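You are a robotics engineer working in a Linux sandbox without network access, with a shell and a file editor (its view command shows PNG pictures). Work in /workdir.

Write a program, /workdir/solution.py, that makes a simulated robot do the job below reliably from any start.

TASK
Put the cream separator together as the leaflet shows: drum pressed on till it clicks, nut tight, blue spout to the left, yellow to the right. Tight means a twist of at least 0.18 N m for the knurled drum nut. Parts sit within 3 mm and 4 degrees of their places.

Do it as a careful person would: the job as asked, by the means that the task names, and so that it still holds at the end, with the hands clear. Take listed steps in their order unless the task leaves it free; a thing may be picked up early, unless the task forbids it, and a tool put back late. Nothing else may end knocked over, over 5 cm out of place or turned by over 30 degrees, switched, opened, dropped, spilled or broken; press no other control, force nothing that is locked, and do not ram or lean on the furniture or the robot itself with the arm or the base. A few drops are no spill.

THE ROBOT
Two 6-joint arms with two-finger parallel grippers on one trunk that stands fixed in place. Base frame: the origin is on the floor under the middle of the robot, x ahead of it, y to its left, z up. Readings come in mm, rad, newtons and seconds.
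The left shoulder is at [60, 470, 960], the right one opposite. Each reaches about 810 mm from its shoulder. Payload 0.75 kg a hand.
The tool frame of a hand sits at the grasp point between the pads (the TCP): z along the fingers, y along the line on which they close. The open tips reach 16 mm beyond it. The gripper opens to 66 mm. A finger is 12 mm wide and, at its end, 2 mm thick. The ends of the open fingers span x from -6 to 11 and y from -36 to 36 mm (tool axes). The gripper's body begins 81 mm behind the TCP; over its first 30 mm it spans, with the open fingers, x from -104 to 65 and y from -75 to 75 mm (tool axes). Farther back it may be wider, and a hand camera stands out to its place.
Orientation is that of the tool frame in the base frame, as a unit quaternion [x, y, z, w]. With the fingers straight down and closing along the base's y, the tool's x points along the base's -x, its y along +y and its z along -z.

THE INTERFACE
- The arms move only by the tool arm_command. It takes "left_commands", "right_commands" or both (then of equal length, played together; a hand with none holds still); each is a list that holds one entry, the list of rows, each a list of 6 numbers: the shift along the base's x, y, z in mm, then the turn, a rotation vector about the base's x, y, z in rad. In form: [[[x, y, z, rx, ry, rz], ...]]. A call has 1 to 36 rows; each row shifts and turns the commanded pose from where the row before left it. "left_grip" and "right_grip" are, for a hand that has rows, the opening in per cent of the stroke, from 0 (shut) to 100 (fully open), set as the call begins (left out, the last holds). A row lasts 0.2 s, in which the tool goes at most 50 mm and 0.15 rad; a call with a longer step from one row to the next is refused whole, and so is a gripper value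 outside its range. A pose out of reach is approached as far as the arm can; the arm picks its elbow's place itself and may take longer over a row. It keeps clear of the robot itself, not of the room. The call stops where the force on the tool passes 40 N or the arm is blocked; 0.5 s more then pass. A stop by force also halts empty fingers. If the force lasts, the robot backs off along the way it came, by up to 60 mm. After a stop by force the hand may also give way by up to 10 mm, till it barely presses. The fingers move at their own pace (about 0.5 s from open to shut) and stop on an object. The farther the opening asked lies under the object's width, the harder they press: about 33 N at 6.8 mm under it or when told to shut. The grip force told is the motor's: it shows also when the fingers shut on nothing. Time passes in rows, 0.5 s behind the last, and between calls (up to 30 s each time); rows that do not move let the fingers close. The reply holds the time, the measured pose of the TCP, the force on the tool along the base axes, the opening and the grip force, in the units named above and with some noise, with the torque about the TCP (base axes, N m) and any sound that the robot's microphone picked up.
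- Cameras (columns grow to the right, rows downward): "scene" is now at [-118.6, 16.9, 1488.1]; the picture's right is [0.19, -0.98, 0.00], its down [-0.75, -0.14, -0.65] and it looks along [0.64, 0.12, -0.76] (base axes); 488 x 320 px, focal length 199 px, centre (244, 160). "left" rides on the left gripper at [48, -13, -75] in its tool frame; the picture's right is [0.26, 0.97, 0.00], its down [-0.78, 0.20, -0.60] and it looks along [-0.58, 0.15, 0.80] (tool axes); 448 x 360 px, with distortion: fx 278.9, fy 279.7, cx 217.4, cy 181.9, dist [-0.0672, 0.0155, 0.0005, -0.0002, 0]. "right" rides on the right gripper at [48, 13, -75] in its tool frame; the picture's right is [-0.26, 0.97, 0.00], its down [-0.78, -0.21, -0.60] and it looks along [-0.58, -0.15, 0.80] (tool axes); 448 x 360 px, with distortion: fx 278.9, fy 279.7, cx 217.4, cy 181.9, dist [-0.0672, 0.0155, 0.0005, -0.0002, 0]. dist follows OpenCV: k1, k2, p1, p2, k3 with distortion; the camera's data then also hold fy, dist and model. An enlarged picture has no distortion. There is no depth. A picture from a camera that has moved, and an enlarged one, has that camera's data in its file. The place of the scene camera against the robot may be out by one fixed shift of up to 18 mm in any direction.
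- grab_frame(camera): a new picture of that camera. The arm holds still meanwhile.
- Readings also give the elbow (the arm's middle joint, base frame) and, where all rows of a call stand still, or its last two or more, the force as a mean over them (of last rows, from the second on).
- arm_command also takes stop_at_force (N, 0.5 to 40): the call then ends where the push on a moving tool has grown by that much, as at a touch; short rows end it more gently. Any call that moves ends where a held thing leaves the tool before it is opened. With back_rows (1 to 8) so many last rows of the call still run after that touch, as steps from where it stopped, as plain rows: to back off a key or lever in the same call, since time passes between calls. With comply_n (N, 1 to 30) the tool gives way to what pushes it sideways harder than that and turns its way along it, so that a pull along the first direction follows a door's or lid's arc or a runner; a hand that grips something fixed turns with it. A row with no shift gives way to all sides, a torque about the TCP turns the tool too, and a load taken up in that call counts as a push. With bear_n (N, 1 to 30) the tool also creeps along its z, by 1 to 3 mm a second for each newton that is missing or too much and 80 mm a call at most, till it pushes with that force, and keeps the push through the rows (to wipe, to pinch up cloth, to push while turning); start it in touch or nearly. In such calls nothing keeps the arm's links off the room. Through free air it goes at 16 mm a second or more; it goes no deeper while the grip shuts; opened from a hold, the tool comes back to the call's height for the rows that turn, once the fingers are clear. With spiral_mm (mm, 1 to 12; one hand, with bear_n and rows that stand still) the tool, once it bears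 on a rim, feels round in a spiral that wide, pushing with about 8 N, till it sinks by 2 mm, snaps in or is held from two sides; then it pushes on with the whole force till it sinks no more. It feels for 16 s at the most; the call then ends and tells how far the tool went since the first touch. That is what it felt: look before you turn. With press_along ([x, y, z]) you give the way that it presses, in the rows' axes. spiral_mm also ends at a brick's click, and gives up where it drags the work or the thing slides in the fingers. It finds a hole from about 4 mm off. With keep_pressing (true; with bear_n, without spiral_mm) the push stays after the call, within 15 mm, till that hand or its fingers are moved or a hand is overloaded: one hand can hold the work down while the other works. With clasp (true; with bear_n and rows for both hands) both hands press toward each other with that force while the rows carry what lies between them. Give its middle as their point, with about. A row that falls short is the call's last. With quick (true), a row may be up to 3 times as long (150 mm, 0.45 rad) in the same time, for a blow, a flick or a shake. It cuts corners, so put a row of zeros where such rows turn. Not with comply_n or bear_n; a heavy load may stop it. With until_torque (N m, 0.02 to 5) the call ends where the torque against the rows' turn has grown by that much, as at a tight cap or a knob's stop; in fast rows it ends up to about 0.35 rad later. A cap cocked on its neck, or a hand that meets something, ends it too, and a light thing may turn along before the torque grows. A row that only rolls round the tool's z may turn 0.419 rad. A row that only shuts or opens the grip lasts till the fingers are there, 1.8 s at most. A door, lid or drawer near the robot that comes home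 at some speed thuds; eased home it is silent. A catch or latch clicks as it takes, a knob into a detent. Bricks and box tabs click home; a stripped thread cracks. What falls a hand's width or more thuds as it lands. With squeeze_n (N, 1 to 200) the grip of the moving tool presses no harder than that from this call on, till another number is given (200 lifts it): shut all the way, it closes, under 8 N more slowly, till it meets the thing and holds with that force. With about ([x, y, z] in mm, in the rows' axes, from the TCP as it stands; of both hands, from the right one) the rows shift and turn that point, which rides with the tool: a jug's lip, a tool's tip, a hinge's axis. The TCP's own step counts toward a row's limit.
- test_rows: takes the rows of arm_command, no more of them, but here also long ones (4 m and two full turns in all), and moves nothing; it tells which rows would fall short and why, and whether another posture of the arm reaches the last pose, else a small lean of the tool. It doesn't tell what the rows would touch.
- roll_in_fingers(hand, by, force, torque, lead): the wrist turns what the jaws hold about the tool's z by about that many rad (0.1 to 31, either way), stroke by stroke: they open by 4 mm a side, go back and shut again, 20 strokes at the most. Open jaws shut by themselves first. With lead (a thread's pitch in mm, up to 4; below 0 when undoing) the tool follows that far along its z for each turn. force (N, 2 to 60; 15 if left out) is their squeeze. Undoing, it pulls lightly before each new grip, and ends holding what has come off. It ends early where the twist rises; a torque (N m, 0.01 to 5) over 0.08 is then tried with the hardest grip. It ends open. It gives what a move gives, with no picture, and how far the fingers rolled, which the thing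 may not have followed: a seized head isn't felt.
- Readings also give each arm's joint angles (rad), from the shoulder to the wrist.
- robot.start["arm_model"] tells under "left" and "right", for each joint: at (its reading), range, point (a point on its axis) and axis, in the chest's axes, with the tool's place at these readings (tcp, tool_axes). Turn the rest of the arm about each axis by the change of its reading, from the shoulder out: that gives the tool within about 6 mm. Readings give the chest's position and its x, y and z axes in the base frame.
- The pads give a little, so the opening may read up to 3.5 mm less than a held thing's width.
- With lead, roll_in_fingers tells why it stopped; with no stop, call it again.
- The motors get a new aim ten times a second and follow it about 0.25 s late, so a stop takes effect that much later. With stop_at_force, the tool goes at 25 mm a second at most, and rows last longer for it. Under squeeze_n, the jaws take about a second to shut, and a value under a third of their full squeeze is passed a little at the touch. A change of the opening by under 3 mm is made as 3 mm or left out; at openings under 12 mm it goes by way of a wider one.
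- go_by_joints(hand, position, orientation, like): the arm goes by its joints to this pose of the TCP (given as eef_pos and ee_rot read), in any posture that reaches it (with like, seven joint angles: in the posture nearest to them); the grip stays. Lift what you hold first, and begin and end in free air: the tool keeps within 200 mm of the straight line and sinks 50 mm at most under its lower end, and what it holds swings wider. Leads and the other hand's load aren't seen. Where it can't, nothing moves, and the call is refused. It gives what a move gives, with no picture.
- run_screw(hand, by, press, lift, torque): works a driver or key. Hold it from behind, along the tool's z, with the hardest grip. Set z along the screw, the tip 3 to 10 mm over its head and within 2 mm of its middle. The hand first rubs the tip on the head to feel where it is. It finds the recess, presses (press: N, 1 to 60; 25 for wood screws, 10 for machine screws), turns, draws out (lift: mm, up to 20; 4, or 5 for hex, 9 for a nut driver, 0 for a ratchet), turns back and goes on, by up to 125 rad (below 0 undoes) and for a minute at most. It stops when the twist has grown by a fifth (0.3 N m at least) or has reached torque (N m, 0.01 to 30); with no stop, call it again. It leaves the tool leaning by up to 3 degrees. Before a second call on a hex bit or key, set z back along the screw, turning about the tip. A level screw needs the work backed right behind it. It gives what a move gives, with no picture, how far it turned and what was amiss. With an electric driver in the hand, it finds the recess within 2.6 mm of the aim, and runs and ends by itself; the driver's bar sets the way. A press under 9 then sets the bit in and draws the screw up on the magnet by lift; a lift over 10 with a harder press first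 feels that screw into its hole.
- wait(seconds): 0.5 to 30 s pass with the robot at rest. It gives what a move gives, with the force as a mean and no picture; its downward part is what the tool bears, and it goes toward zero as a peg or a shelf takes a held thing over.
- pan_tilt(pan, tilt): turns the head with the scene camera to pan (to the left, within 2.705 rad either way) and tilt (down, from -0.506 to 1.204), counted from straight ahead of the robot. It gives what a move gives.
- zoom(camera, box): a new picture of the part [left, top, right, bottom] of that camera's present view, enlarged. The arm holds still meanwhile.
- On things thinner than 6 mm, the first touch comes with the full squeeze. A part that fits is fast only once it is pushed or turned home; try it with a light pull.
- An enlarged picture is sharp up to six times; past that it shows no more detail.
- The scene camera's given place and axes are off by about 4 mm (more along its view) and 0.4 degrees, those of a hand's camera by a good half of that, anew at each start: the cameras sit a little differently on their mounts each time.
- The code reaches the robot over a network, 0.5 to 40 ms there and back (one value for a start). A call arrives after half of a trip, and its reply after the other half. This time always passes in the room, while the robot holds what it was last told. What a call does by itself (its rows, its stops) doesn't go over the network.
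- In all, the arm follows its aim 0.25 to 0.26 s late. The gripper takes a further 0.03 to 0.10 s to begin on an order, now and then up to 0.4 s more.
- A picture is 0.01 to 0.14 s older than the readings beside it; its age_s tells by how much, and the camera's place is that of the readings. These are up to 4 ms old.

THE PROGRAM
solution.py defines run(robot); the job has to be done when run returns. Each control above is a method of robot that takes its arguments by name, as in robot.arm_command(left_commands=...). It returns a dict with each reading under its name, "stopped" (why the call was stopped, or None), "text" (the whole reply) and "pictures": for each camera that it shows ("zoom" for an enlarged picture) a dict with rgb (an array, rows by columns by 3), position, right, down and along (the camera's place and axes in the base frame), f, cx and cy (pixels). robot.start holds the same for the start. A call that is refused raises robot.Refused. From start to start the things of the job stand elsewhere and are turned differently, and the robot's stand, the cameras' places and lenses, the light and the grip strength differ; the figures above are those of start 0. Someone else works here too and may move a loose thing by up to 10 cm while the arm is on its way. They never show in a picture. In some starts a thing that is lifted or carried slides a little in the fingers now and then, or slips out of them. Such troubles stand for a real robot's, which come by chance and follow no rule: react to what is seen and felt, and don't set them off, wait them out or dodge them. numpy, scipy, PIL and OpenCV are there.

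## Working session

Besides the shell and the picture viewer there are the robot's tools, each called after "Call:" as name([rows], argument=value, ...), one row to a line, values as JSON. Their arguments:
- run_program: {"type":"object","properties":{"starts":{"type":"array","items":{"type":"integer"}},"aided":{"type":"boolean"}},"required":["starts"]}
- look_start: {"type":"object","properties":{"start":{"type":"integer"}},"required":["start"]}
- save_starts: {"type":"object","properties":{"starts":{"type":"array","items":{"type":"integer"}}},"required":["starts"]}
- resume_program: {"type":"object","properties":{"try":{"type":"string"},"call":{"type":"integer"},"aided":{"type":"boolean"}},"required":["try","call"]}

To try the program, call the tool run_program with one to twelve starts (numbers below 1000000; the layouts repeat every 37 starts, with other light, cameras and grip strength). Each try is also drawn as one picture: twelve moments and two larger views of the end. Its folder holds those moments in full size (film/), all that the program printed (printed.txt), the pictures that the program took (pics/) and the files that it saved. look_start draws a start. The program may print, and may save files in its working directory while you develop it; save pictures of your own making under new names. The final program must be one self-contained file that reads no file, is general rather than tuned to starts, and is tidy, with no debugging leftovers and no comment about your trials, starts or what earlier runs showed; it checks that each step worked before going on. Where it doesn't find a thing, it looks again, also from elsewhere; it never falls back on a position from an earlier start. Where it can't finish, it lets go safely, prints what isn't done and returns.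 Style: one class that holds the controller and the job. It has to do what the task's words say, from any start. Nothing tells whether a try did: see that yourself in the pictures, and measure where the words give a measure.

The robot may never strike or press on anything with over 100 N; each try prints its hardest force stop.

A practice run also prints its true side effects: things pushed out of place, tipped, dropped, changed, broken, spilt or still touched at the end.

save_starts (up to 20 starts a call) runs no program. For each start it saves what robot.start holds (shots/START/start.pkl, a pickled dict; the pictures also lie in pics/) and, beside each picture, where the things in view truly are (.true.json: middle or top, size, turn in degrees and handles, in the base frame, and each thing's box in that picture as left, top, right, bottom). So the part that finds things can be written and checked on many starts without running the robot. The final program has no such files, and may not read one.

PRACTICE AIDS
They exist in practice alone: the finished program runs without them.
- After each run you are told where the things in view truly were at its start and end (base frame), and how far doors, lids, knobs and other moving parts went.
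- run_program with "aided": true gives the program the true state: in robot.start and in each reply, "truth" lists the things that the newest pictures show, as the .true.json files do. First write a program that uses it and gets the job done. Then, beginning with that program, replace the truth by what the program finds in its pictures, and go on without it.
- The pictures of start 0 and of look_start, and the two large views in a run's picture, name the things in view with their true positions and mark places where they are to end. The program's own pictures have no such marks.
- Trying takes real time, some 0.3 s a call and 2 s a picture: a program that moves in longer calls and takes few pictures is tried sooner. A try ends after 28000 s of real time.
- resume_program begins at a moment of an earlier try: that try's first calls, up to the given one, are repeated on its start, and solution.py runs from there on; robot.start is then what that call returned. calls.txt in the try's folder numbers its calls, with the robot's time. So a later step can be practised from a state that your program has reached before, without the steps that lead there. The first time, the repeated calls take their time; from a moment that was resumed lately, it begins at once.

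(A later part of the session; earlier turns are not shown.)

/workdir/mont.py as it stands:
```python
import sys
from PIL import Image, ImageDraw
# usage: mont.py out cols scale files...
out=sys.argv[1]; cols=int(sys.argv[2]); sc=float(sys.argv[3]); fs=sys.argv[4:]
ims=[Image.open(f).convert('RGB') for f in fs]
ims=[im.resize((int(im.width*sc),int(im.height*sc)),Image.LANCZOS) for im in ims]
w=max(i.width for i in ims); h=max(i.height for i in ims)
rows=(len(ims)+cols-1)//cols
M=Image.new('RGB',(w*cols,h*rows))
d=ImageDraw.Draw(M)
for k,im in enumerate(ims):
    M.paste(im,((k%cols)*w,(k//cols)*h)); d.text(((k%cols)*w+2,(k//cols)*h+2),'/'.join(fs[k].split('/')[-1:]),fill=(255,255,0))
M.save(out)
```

```bash
cd /workdir && L=runs/046_start127/log.txt; a=$(grep -n '!831' $L | cut -d: -f1); sed -n "$((a-3)),$((a+50))p" $L | cut -c1-190; ls runs/046_start127/ov | awk '$0>="0834"&&$0<"0870"' | grep jpg | tr '\n' ' '
```

```text
  828 grip l 0 -> 48.3 f33.2
  829 drive l 2 miss [0.7 -0.1 -1.6|-0.2 -0.0 0.1] F [ 2 -4 -3] w48.3 
 0830 match yellow spout q0.66 L:yel66/294 (-139.9 -181.9 13.2 tilt -0.4 0.4 yaw -59.8) err[-0.4 -0.3  0.2] tt0
   !831 arm_command stopped in row 16 (left hand): the held thing left the tool; the commanded pose is now the measured one stopped in row 16 (left hand): the held thing left the tool; the c
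  831 drive l 20 FAILED miss [-0.2 -2.0 45.2|-0.2 0.1 -1.3] F [-9  7 -4] w0.0 
 831 TRAVEL False
 831 BRING False
  833 grip l 65 -> 64.9 f0.0
  834 drive l 6 miss [-0.9 -3.6 -3.7|0.0 0.6 0.0] F [ 8 -8  2] w64.9 
 0839 match yellow spout q0.14/0.00 S:yel16/341,yel0/50 L:dru48,yel4/141 R: S:sto0,sto7,yel17/273,yel0/36 R: (0.4 -0.4 138.0 tilt 0.0 0.0 yaw -0.1) err[131.3 208.6 138. ] tt0
 0839b match yellow spout q0.38/0.05 S:yel36/332,yel4/50 L:nut38,blu27,yel32/77 R: S:sto0,sto7,yel43/272,yel7/38 R: (-17.2 -0.2 129.9 tilt -0.6 -2.0 yaw -0.3) err[113.4 208.3 128.8] tt0
 0839bb match yellow spout q0.60/0.06 S:yel65/332,yel6/50 L:blu43,yel28/78 R: S:sto0,sto7,yel63/270,yel7/36 R: (0.2 -0.6 111.8 tilt 0.3 0.0 yaw -0.8) err[130.8 208.5 111.8] tt0
TRANSFER yellow spout False [ 0.3  26.25  0.33  0.66]
TRUE yellow spout [-163.6 -237.4   -0. ] yaw 82.0 tilt 0 foot [ 0. 32.] motor [566.0, 76.0, 820.0] -90.0
 845 ASTRAY ['stopper'] [('sto', np.float64(0.0), 49), ('sto', np.float64(0.16), 28)]
  846 drive l 3 miss [-1.4 -3.6 -6.7|-0.1 0.2 -0.5] F [2 0 2] w64.9 
 852 ASTRAY ['stopper'] [('sto', np.float64(0.01), 49), ('sto', np.float64(0.19), 28)]
 852 find stopper 3.7 1s (-147.8 -23.3 12.9 tilt -82.0 7.4 yaw -96.8) err[-2.4 -0.6  3.1] tt96
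PLAN yellow spout left w3 tilt 37->38 final True cost 1.7 0.1s
CHECKPOINT yel852 call 853
  854 grip l 24 -> 23.8 f0.1
  855 drive l 3 miss [0.1 0.2 -6.4|0.7 0.5 0.1] F [-6  4  0] w23.8 
 0856 match yellow spout q0.36 L:yel36/80 (0.1 -0.9 111.9 tilt 0.3 0.1 yaw 0.2) err[131.4 208.2 112. ] tt0
 0856b match yellow spout q0.62 L:yel62/55 (0.9 -1.0 112.1 tilt 0.2 0.5 yaw -0.0) err[132.  208.2 112.4] tt0
  857 drive l 4 miss [0.3 -1.0 -4.0|0.5 0.5 0.0] F [-7  4  0] w23.8 
 0858 match yellow spout q0.44 L:yel44/75 (0.9 -0.9 112.1 tilt 0.3 0.5 yaw 1.2) err[132.6 208.3 112.4] tt0
 0858b match yellow spout q0.62 L:yel62/41 (0.3 -0.3 112.1 tilt 0.5 0.2 yaw 4.9) err[134.3 209.  112.2] tt0
  859 drive l 3 miss [-0.1 -1.8 -2.0|0.2 0.2 -0.3] F [-7  5  0] w23.8 
 0860 match yellow spout q0.40 L:yel40/66 (0.3 -0.5 111.8 tilt 0.6 0.1 yaw 5.1) err[134.4 208.7 111.9] tt0
  861 drive l 1 miss [0.7 -0.5 -1.5|0.0 0.0 -0.3] F [ 4 -2 -1] w23.8 
  862 drive l 1 miss [0.7 -0.5 -1.4|0.0 0.0 -0.3] F [ 6 -3 -1] w23.8 
  863 drive l 1 miss [0.6 -0.5 -1.3|0.1 -0.0 -0.1] F [ 7 -3  0] w23.8 
  865 grip l 0 -> 1.4 f33.4
  866 drive l 10 miss [-1.0 1.3 -5.4|0.3 0.4 0.2] F [ 0  1 -3] w1.4 
 0867 match yellow spout q0.23 L:blu0,yel23/112 (-0.0 0.9 181.1 tilt 1.0 -0.3 yaw 5.3) err[134.3 210.  180.9] tt0
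 0867b match yellow spout q0.25 L:blu0,yel25/174 (-0.0 0.9 181.1 tilt 1.0 -0.3 yaw 5.3) err[134.3 210.  180.9] tt0
 0867bb match yellow spout q0.25 L:blu0,yel25/174 (-0.0 0.9 181.1 tilt 1.0 -0.3 yaw 5.3) err[134.3 210.  180.9] tt0
 867 LIFT 0.0
  868 drive l 1 miss [-0.9 0.3 -2.6|0.2 0.4 -0.0] F [-2  0 -4] w1.4 
  869 drive l 10 miss [0.6 0.2 -0.3|0.4 -0.1 -0.3] F [0 0 6] w1.4 {'push': 3, 'learn': False}
  870 drive l 1 miss [-0.3 -0.3 0.3|0.2 -0.2 -0.1] F [0 0 0] w1.4 {'learn': False}
 870 PUT_BACK None
  872 grip l 24 -> 24.5 f0.1
  873 drive l 6 miss [0.7 0.1 0.8|-0.2 -0.3 0.1] F [ 7 -4  0] w24.5 
 0876 match yellow spout q0.71/0.00 S:yel82/58,yel0/48 L:blu34,blu44,yel52/35 R: (1.5 -0.1 111.6 tilt 0.1 -0.6 yaw 4.7) err[135.3 208.9 111.3] tt0
 0876b match yellow spout q0.72 S:yel83/58,yel97/12 L:blu34,yel53/35 R: (1.4 -0.1 111.7 tilt 0.1 -0.5 yaw 179.6) err[132.7 274.7 112.1] tt0
TRANSFER yellow spout 0.0 
TRUE yellow spout [-163.6 -237.4   -0. ] yaw 82.0 tilt 0 foot [ 0. 32.] motor [566.0, 76.0, 820.0] -90.0
PLAN yellow spout left w3 tilt 37->38 final False cost 12.5 1.4s
CHECKPOINT yel882 call 883
  884 drive l 9 miss [1.2 0.3 1.9|0.2 -1.2 0.1] F [2 0 2] w24.5 
 0885 match yellow spout q0.59 L:cov45,sto41,yel59/164 (1.2 -0.1 111.6 tilt 0.4 -0.4 yaw 179.4) err[132.7 274.8 111.9] tt0
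  886 drive l 5 miss [0.2 -0.3 -1.6|0.2 -0.5 -0.0] F [-4  2  1] w24.5 
 0887 match yellow spout q0.45 L:blu34,sto29,yel45/124 (1.4 0.3 111.6 tilt 0.3 -0.5 yaw 179.4) err[132.8 275.1 112. ] tt0
0839_left.jpg 0839_right.jpg 0839_scene.jpg 0839b_left.jpg 0839b_right.jpg 0839b_scene.jpg 0839bb_left.jpg 0839bb_right.jpg 0839bb_scene.jpg 0845_astray.jpg 0852_astray.jpg 0856_left.jpg 0856b_left.jpg 0858_left.jpg 0858b_left.jpg 0860_left.jpg 0867_left.jpg 0867b_left.jpg 0867bb_left.jpg 
```

```bash
cd /workdir && L=runs/046_start127/log.txt; grep -E "^TRUE (stopper|blue|yellow)" $L | head -8 | cut -c1-120; ls runs/046_start127/ov | awk '$0>="0790"&&$0<"0834"' | grep jpg | tr '\n' ' '; grep -E "^ 08[0-3][0-9]b* match" $L | cut -c1-170 | head -12; python mont.py v/a.png 2 0.8 runs/046_start127/ov/0830_left.jpg runs/046_start127/ov/0845_astray.jpg runs/046_start127/ov/0839bb_scene.jpg runs/046_start127/ov/0852_astray.jpg
```

```text
TRUE stopper [-137.   -59.    -0.1] yaw -81.0 tilt 0 foot [  0. 104.] motor [565.0, 75.0, 820.0] -90.0
TRUE blue spout [  -9.4 -273.8   -0. ] yaw 156.0 tilt 0 foot [ 0. 32.] motor [566.0, 76.0, 820.0] -90.0
TRUE blue spout [ -40.9 -151.9   -0. ] yaw -150.0 tilt 0 foot [ 0. 32.] motor [566.0, 76.0, 820.0] -90.0
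TRUE blue spout [  0.3  -0.2 112. ] yaw 179.0 tilt 0 foot [112. 144.] motor [566.0, 76.0, 820.0] -90.0
TRUE yellow spout [-141.5 -180.5   -0. ] yaw -60.0 tilt 0 foot [ 0. 32.] motor [566.0, 76.0, 820.0] -90.0
TRUE yellow spout [-163.6 -237.4   -0. ] yaw 82.0 tilt 0 foot [ 0. 32.] motor [566.0, 76.0, 820.0] -90.0
TRUE yellow spout [-163.6 -237.4   -0. ] yaw 82.0 tilt 0 foot [ 0. 32.] motor [566.0, 76.0, 820.0] -90.0
TRUE yellow spout [-163.6 -237.4   -0. ] yaw 82.0 tilt 0 foot [ 0. 32.] motor [566.0, 76.0, 820.0] -90.0
0790_right.jpg 0792_right.jpg 0799_right.jpg 0802_right.jpg 0802_scene.jpg 0802b_right.jpg 0802b_scene.jpg 0805_right.jpg 0805_scene.jpg 0810_right.jpg 0810_scene.jpg 0821_left.jpg 0823_left.jpg 0825_left.jpg 0830_left.jpg  0802 match yellow spout q0.56/0.27 S:sto46,yel89/162,yel27/47 R:yel37/270 (-141.0 -180.4 15.1 tilt -0.4 -0.2 yaw -59.9) err[-0.7 -1.   0.9] tt1
 0802b match yellow spout q0.56/0.63 S:sto46,yel88/163,yel63/47 R:yel37/270 (-140.9 -180.4 15.1 tilt -0.4 -0.1 yaw -61.5) err[-1.  -0.2  1. ] tt1
 0805 match yellow spout q0.70/0.66 S:sto39,yel90/166,yel66/49 R:yel57/270 (-142.4 -181.2 0.9 tilt -0.2 -0.1 yaw -60.2) err[-1.1 -0.6  0.8] tt0
 0810 match yellow spout q0.84/0.71 S:sto39,yel91/239,yel66/49 R:sto19,yel77/267,yel98/8 (-142.0 -181.3 0.6 tilt -0.1 0.4 yaw -60.3) err[-0.7 -0.5  0.8] tt0
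 0821 match yellow spout q0.73/0.88 L:yel73/296,yel88/30 (-142.0 -181.2 0.6 tilt 0.0 0.3 yaw -60.1) err[-0.6 -0.5  0.7] tt0
 0823 match yellow spout q0.68 L:yel68/325 (-142.3 -181.0 0.6 tilt 0.0 0.2 yaw -60.1) err[-0.9 -0.4  0.7] tt0
 0825 match yellow spout q0.71 L:yel71/339 (-142.3 -181.1 0.6 tilt 0.0 0.1 yaw -60.1) err[-0.9 -0.5  0.6] tt0
 0830 match yellow spout q0.66 L:yel66/294 (-139.9 -181.9 13.2 tilt -0.4 0.4 yaw -59.8) err[-0.4 -0.3  0.2] tt0
 0839 match yellow spout q0.14/0.00 S:yel16/341,yel0/50 L:dru48,yel4/141 R: S:sto0,sto7,yel17/273,yel0/36 R: (0.4 -0.4 138.0 tilt 0.0 0.0 yaw -0.1) err[131.3 208.6 138. ]
 0839b match yellow spout q0.38/0.05 S:yel36/332,yel4/50 L:nut38,blu27,yel32/77 R: S:sto0,sto7,yel43/272,yel7/38 R: (-17.2 -0.2 129.9 tilt -0.6 -2.0 yaw -0.3) err[113.4 2
 0839bb match yellow spout q0.60/0.06 S:yel65/332,yel6/50 L:blu43,yel28/78 R: S:sto0,sto7,yel63/270,yel7/36 R: (0.2 -0.6 111.8 tilt 0.3 0.0 yaw -0.8) err[130.8 208.5 111.
```

View /workdir/v/a.png

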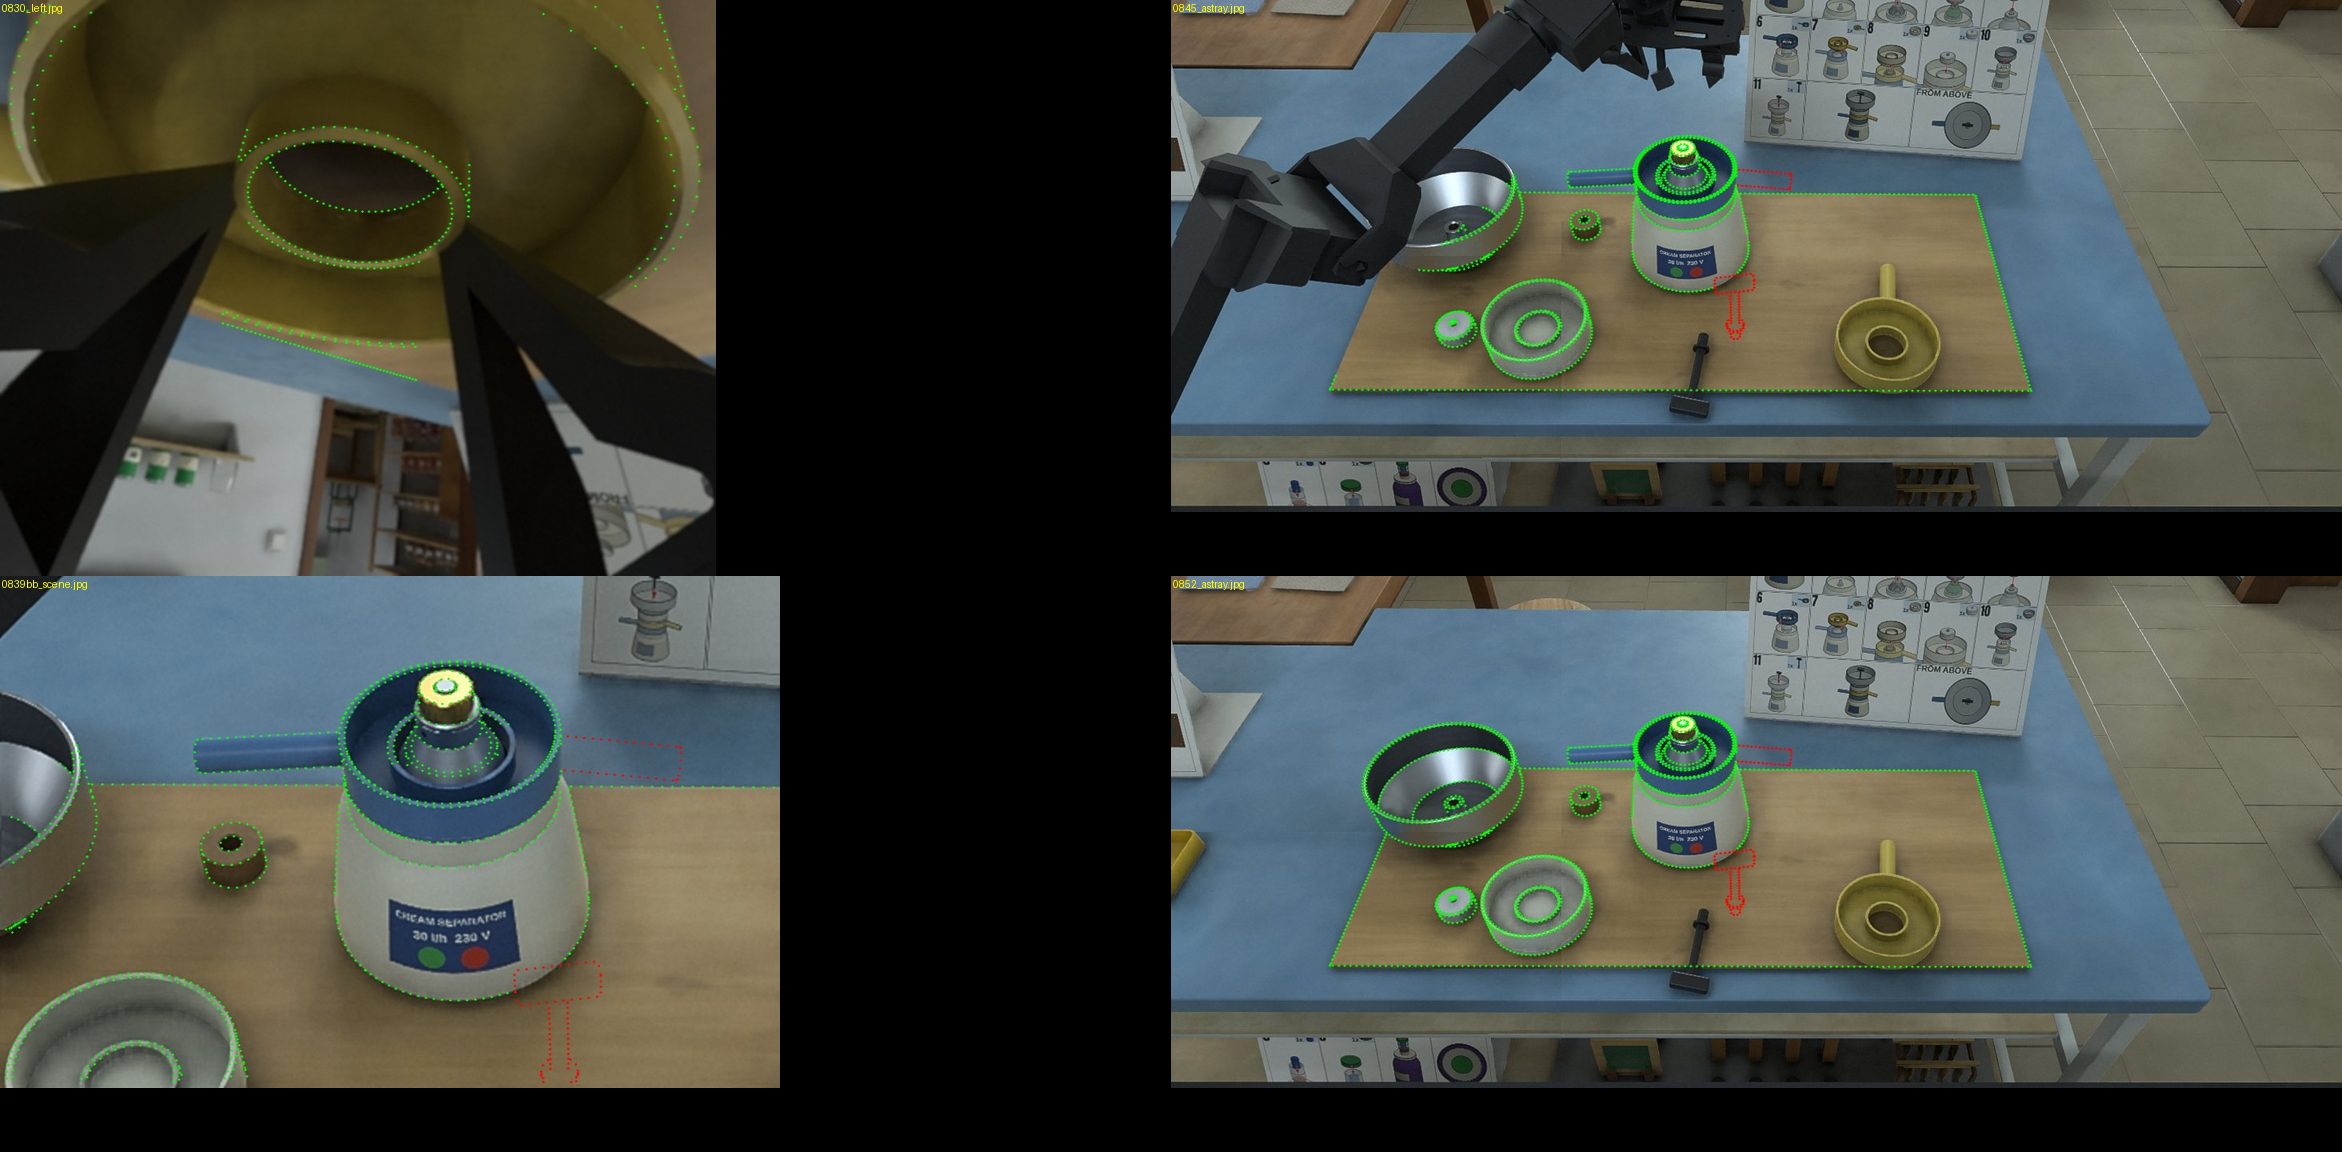

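```bash
cd /workdir && L=runs/046_start127/log.txt; a=$(grep -n 'PLAN blue spout None' $L | cut -d: -f1); sed -n "$((a)),$((a+42))p" $L | cut -c1-170;  a=$(grep -n '983 SETTLE' $L | cut -d: -f1); sed -n "$((a-16)),$((a+8))p" $L | cut -c1-170
```

```text
PLAN blue spout None
  644 grip l 66 -> 66.0 f0.2
  645 drive l 3 miss [-0.1 0.8 -0.2|0.1 0.6 -0.1] F [-7  5 -2] w66.0 
 0646 match motor q0.83 L:mot83/175,cov47 (0.0 0.0 0.0 tilt -0.0 0.0) err[0.  0.  0.2] tt0
 646 find blue spout 0.0 0s  
  647 drive l 3 miss [-0.9 -0.9 -0.6|-0.2 -0.2 -0.4] F [4 0 3] w66.0 
  648 drive r 3 miss [1.5 2.5 1.9|0.2 -0.2 -0.7] F [-5 -5  0] w66.0 
 0649 match motor q0.78 R:mot78/158,nut44 (0.0 0.0 0.0 tilt -0.0 0.0) err[0.  0.  0.2] tt0
 649 find blue spout 2.8 1s (33.7 -251.7 -0.0 tilt -0.0 0.0 yaw 150.2) err[21.6 74.2  0. ] tt0
  650 drive r 3 miss [1.9 -1.5 2.3|-0.6 -0.3 -0.3] F [ 3 -1  2] w66.0 
PLAN blue spout right w3 tilt 15->15 final False cost 10.2 0.6s
CHECKPOINT blu650 call 651
  652 grip r 22 -> 22.4 f0.1
  653 drive r 3 miss [2.5 -0.4 0.7|0.1 -0.1 -0.5] F [-6 -3  0] w22.4 
 0654 match blue spout q0.86 R:blu86/190 (33.2 -252.1 0.0 tilt -0.1 0.0 yaw 150.1) err[21.3 73.8  0.1] tt0
  655 drive r 4 miss [2.4 -0.2 0.3|0.2 -0.2 -0.3] F [2 1 2] w22.4 
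 0656 match blue spout q0.85 R:blu85/139 (33.1 -252.1 0.0 tilt -0.1 0.0 yaw 150.1) err[21.2 73.8  0.1] tt0
  657 drive r 3 miss [1.2 -0.4 0.7|0.1 -0.2 -0.2] F [-6 -3  1] w22.4 
 0658 match blue spout q0.82 R:blu82/101 (33.0 -252.1 0.0 tilt -0.1 0.2 yaw 150.2) err[21.  73.9  0. ] tt0
  659 drive r 1 miss [0.8 -0.7 0.2|0.3 -0.0 -0.2] F [-5 -3  1] w22.4 
  660 drive r 1 miss [1.4 -0.2 0.4|0.2 -0.2 -0.1] F [3 2 0] w22.4 
  661 drive r 1 miss [-1.3 -0.7 0.1|-0.2 0.4 -0.2] F [ 0  0 -1] w22.4 
  662 drive r 1 miss [0.1 0.4 0.5|0.1 -0.1 -0.1] F [0 0 0] w22.4 
  664 grip r 0 -> 2.4 f33.0
  665 drive r 2 miss [0.6 -0.5 -3.8|-0.3 0.3 -0.1] F [ 2  1 -3] w2.4 
 0666 match blue spout q0.84 R:blu84/108 (34.2 -252.5 10.2 tilt -0.1 0.7 yaw 149.8) err[22.4 74.5 -0.2] tt0
  667 drive r 37 miss [-0.2 2.0 1.0|-0.1 -0.1 0.2] F [0 0 1] w2.4 
 0669 match blue spout q0.84/0.05 S:yel34,sto32,sto49,blu87/366,blu5/44 R:blu76/99 (-41.1 -148.3 15.3 tilt 0.1 0.2 yaw -150.2) err[-54.1  55.7   0.2] tt1
 0669b match blue spout q0.84 S:yel34,sto32,sto49,blu87/372 R:blu76/99 (-41.1 -148.3 15.2 tilt 0.1 0.2 yaw 52.5) err[-2.1 -3.8  0.3] tt1
 669 SETTLE False
 0671 match blue spout q0.86 S:sto34,blu87/340 R:blu81/95 (-41.0 -148.4 14.9 tilt 0.0 0.3 yaw 52.4) err[-2.1 -3.8  1.1] tt1
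 671 SETTLE False
 0673 match blue spout q0.87 S:sto35,sto50,blu88/340 R:blu84/96 (-41.0 -148.4 14.7 tilt 0.0 0.4 yaw 52.3) err[-2.1 -3.9  0.9] tt1
 673 SETTLE False
 0675 match blue spout q0.88 S:sto35,blu88/340 R:blu86/97 (-40.9 -148.5 14.6 tilt 0.0 0.5 yaw 52.3) err[-2.1 -3.9  0.8] tt1
 675 ALIGN False
 675 BRING False
  676 drive r 6 miss [-2.0 -2.0 -6.1|-0.2 -0.0 -0.3] F [ 5  3 -1] w2.4 
  677 drive r 1 miss [-1.0 -0.8 -7.2|-0.2 0.3 -0.1] F [12  6  0] w2.4 {'learn': False}
 677 PUT_BACK None
  679 grip r 22 -> 22.4 f0.0
  680 drive r 5 miss [-1.1 -0.5 -7.6|0.1 -0.2 0.1] F [ 2  1 -1] w22.4 
 0682 match blue spout q0.07/0.16 S:sto16,sto40,blu4/389,blu4/54 R:blu14/140,blu36/33 (-9.1 -273.9 45.4 tilt -9.9 -4.4 yaw 149.2) err[ 1.  -3.6 51.3] tt0
  967 drive r 3 miss [0.1 0.8 0.7|0.1 -0.2 -0.2] F [-5 -4  0] w24.1 
 0968 match yellow spout q0.79/0.61 R:sto12,yel79/183,yel61/62 (-163.8 -241.5 0.1 tilt -0.0 0.0 yaw 83.1) err[-0.1 -0.5  0.2] tt0
  969 drive r 4 miss [1.1 -0.2 0.9|0.2 -0.2 0.0] F [-4 -2  2] w24.1 
 0970 match yellow spout q0.77/0.65 R:yel77/164,yel65/66 (-163.7 -241.8 0.0 tilt 0.1 -0.0 yaw 82.9) err[-0.  -0.9  0. ] tt0
  971 drive r 3 miss [0.0 -0.5 0.7|-0.1 0.1 0.2] F [-3 -2  1] w24.1 
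 0972 match yellow spout q0.64/0.88 R:yel64/115,yel88/47 (-163.7 -242.1 0.1 tilt -0.1 -0.0 yaw 82.6) err[-0.  -1.3  0.2] tt0
  974 grip r 0 -> 2.0 f32.7
  975 drive r 2 miss [-1.2 -1.8 -3.7|-0.4 0.3 -0.0] F [ 0 -1 -4] w2.0 
 0976 match yellow spout q0.75/0.93 R:yel75/122,yel93/47 (-163.5 -242.4 11.1 tilt -0.0 0.2 yaw 80.9) err[ 0.  -1.5  0.1] tt0
  977 drive r 9 miss [2.5 0.8 8.6|0.5 -0.5 0.5] F [-1 -2  9] w2.4 
  978 drive r 2 miss [3.1 1.1 8.5|0.5 -0.6 -0.2] F [-2 -2  8] w2.4 
  979 drive r 2 miss [3.5 1.4 8.2|0.7 -0.7 -0.3] F [-2 -3 12] w2.4 
  980 drive r 2 miss [3.8 1.5 8.2|0.7 -0.7 -0.3] F [ 1 -2 13] w2.4 
  981 drive r 2 miss [3.9 1.5 8.2|0.8 -0.9 -0.0] F [-2 -3 14] w2.4 
  982 drive r 2 miss [4.0 1.5 8.2|0.6 -0.9 0.1] F [-3 -4 16] w2.4 
  983 drive r 2 miss [4.1 1.6 8.0|0.8 -0.9 -0.0] F [-1 -3 17] w2.4 
 983 SETTLE False
 0985 match yellow spout q0.18/0.64 S:blu44,yel20/307,yel84/30 R:yel15/129,yel51/45 (-85.7 -117.9 24.2 tilt -1.0 -1.0 yaw -0.1) err[ 0.9 -1.1 -2.3] tt11
 0985b match yellow spout q0.83/0.53 S:blu44,yel85/306,yel87/27 R:yel80/112,yel33/45 (-90.6 -117.0 27.1 tilt 10.3 -0.5 yaw -0.5) err[-1.1 -0.1  0.6] tt11
  986 drive r 4 miss [3.6 3.0 8.1|1.1 -0.8 0.0] F [ 5  3 10] w2.7 
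  987 drive r 2 miss [3.6 3.2 7.9|0.8 -1.1 0.3] F [ 1 -3 17] w2.7 
  988 drive r 2 miss [3.6 3.3 7.9|0.7 -1.0 0.0] F [ 2 -2 18] w2.7 
  989 drive r 2 miss [3.8 3.4 7.7|0.7 -0.9 0.0] F [ 2  0 21] w2.7 
  990 drive r 2 miss [3.8 3.5 7.8|0.8 -0.7 -0.1] F [ 3  2 20] w2.7 
  991 drive r 2 miss [3.8 3.5 7.7|0.7 -0.9 0.0] F [ 3  2 22] w2.7 
```

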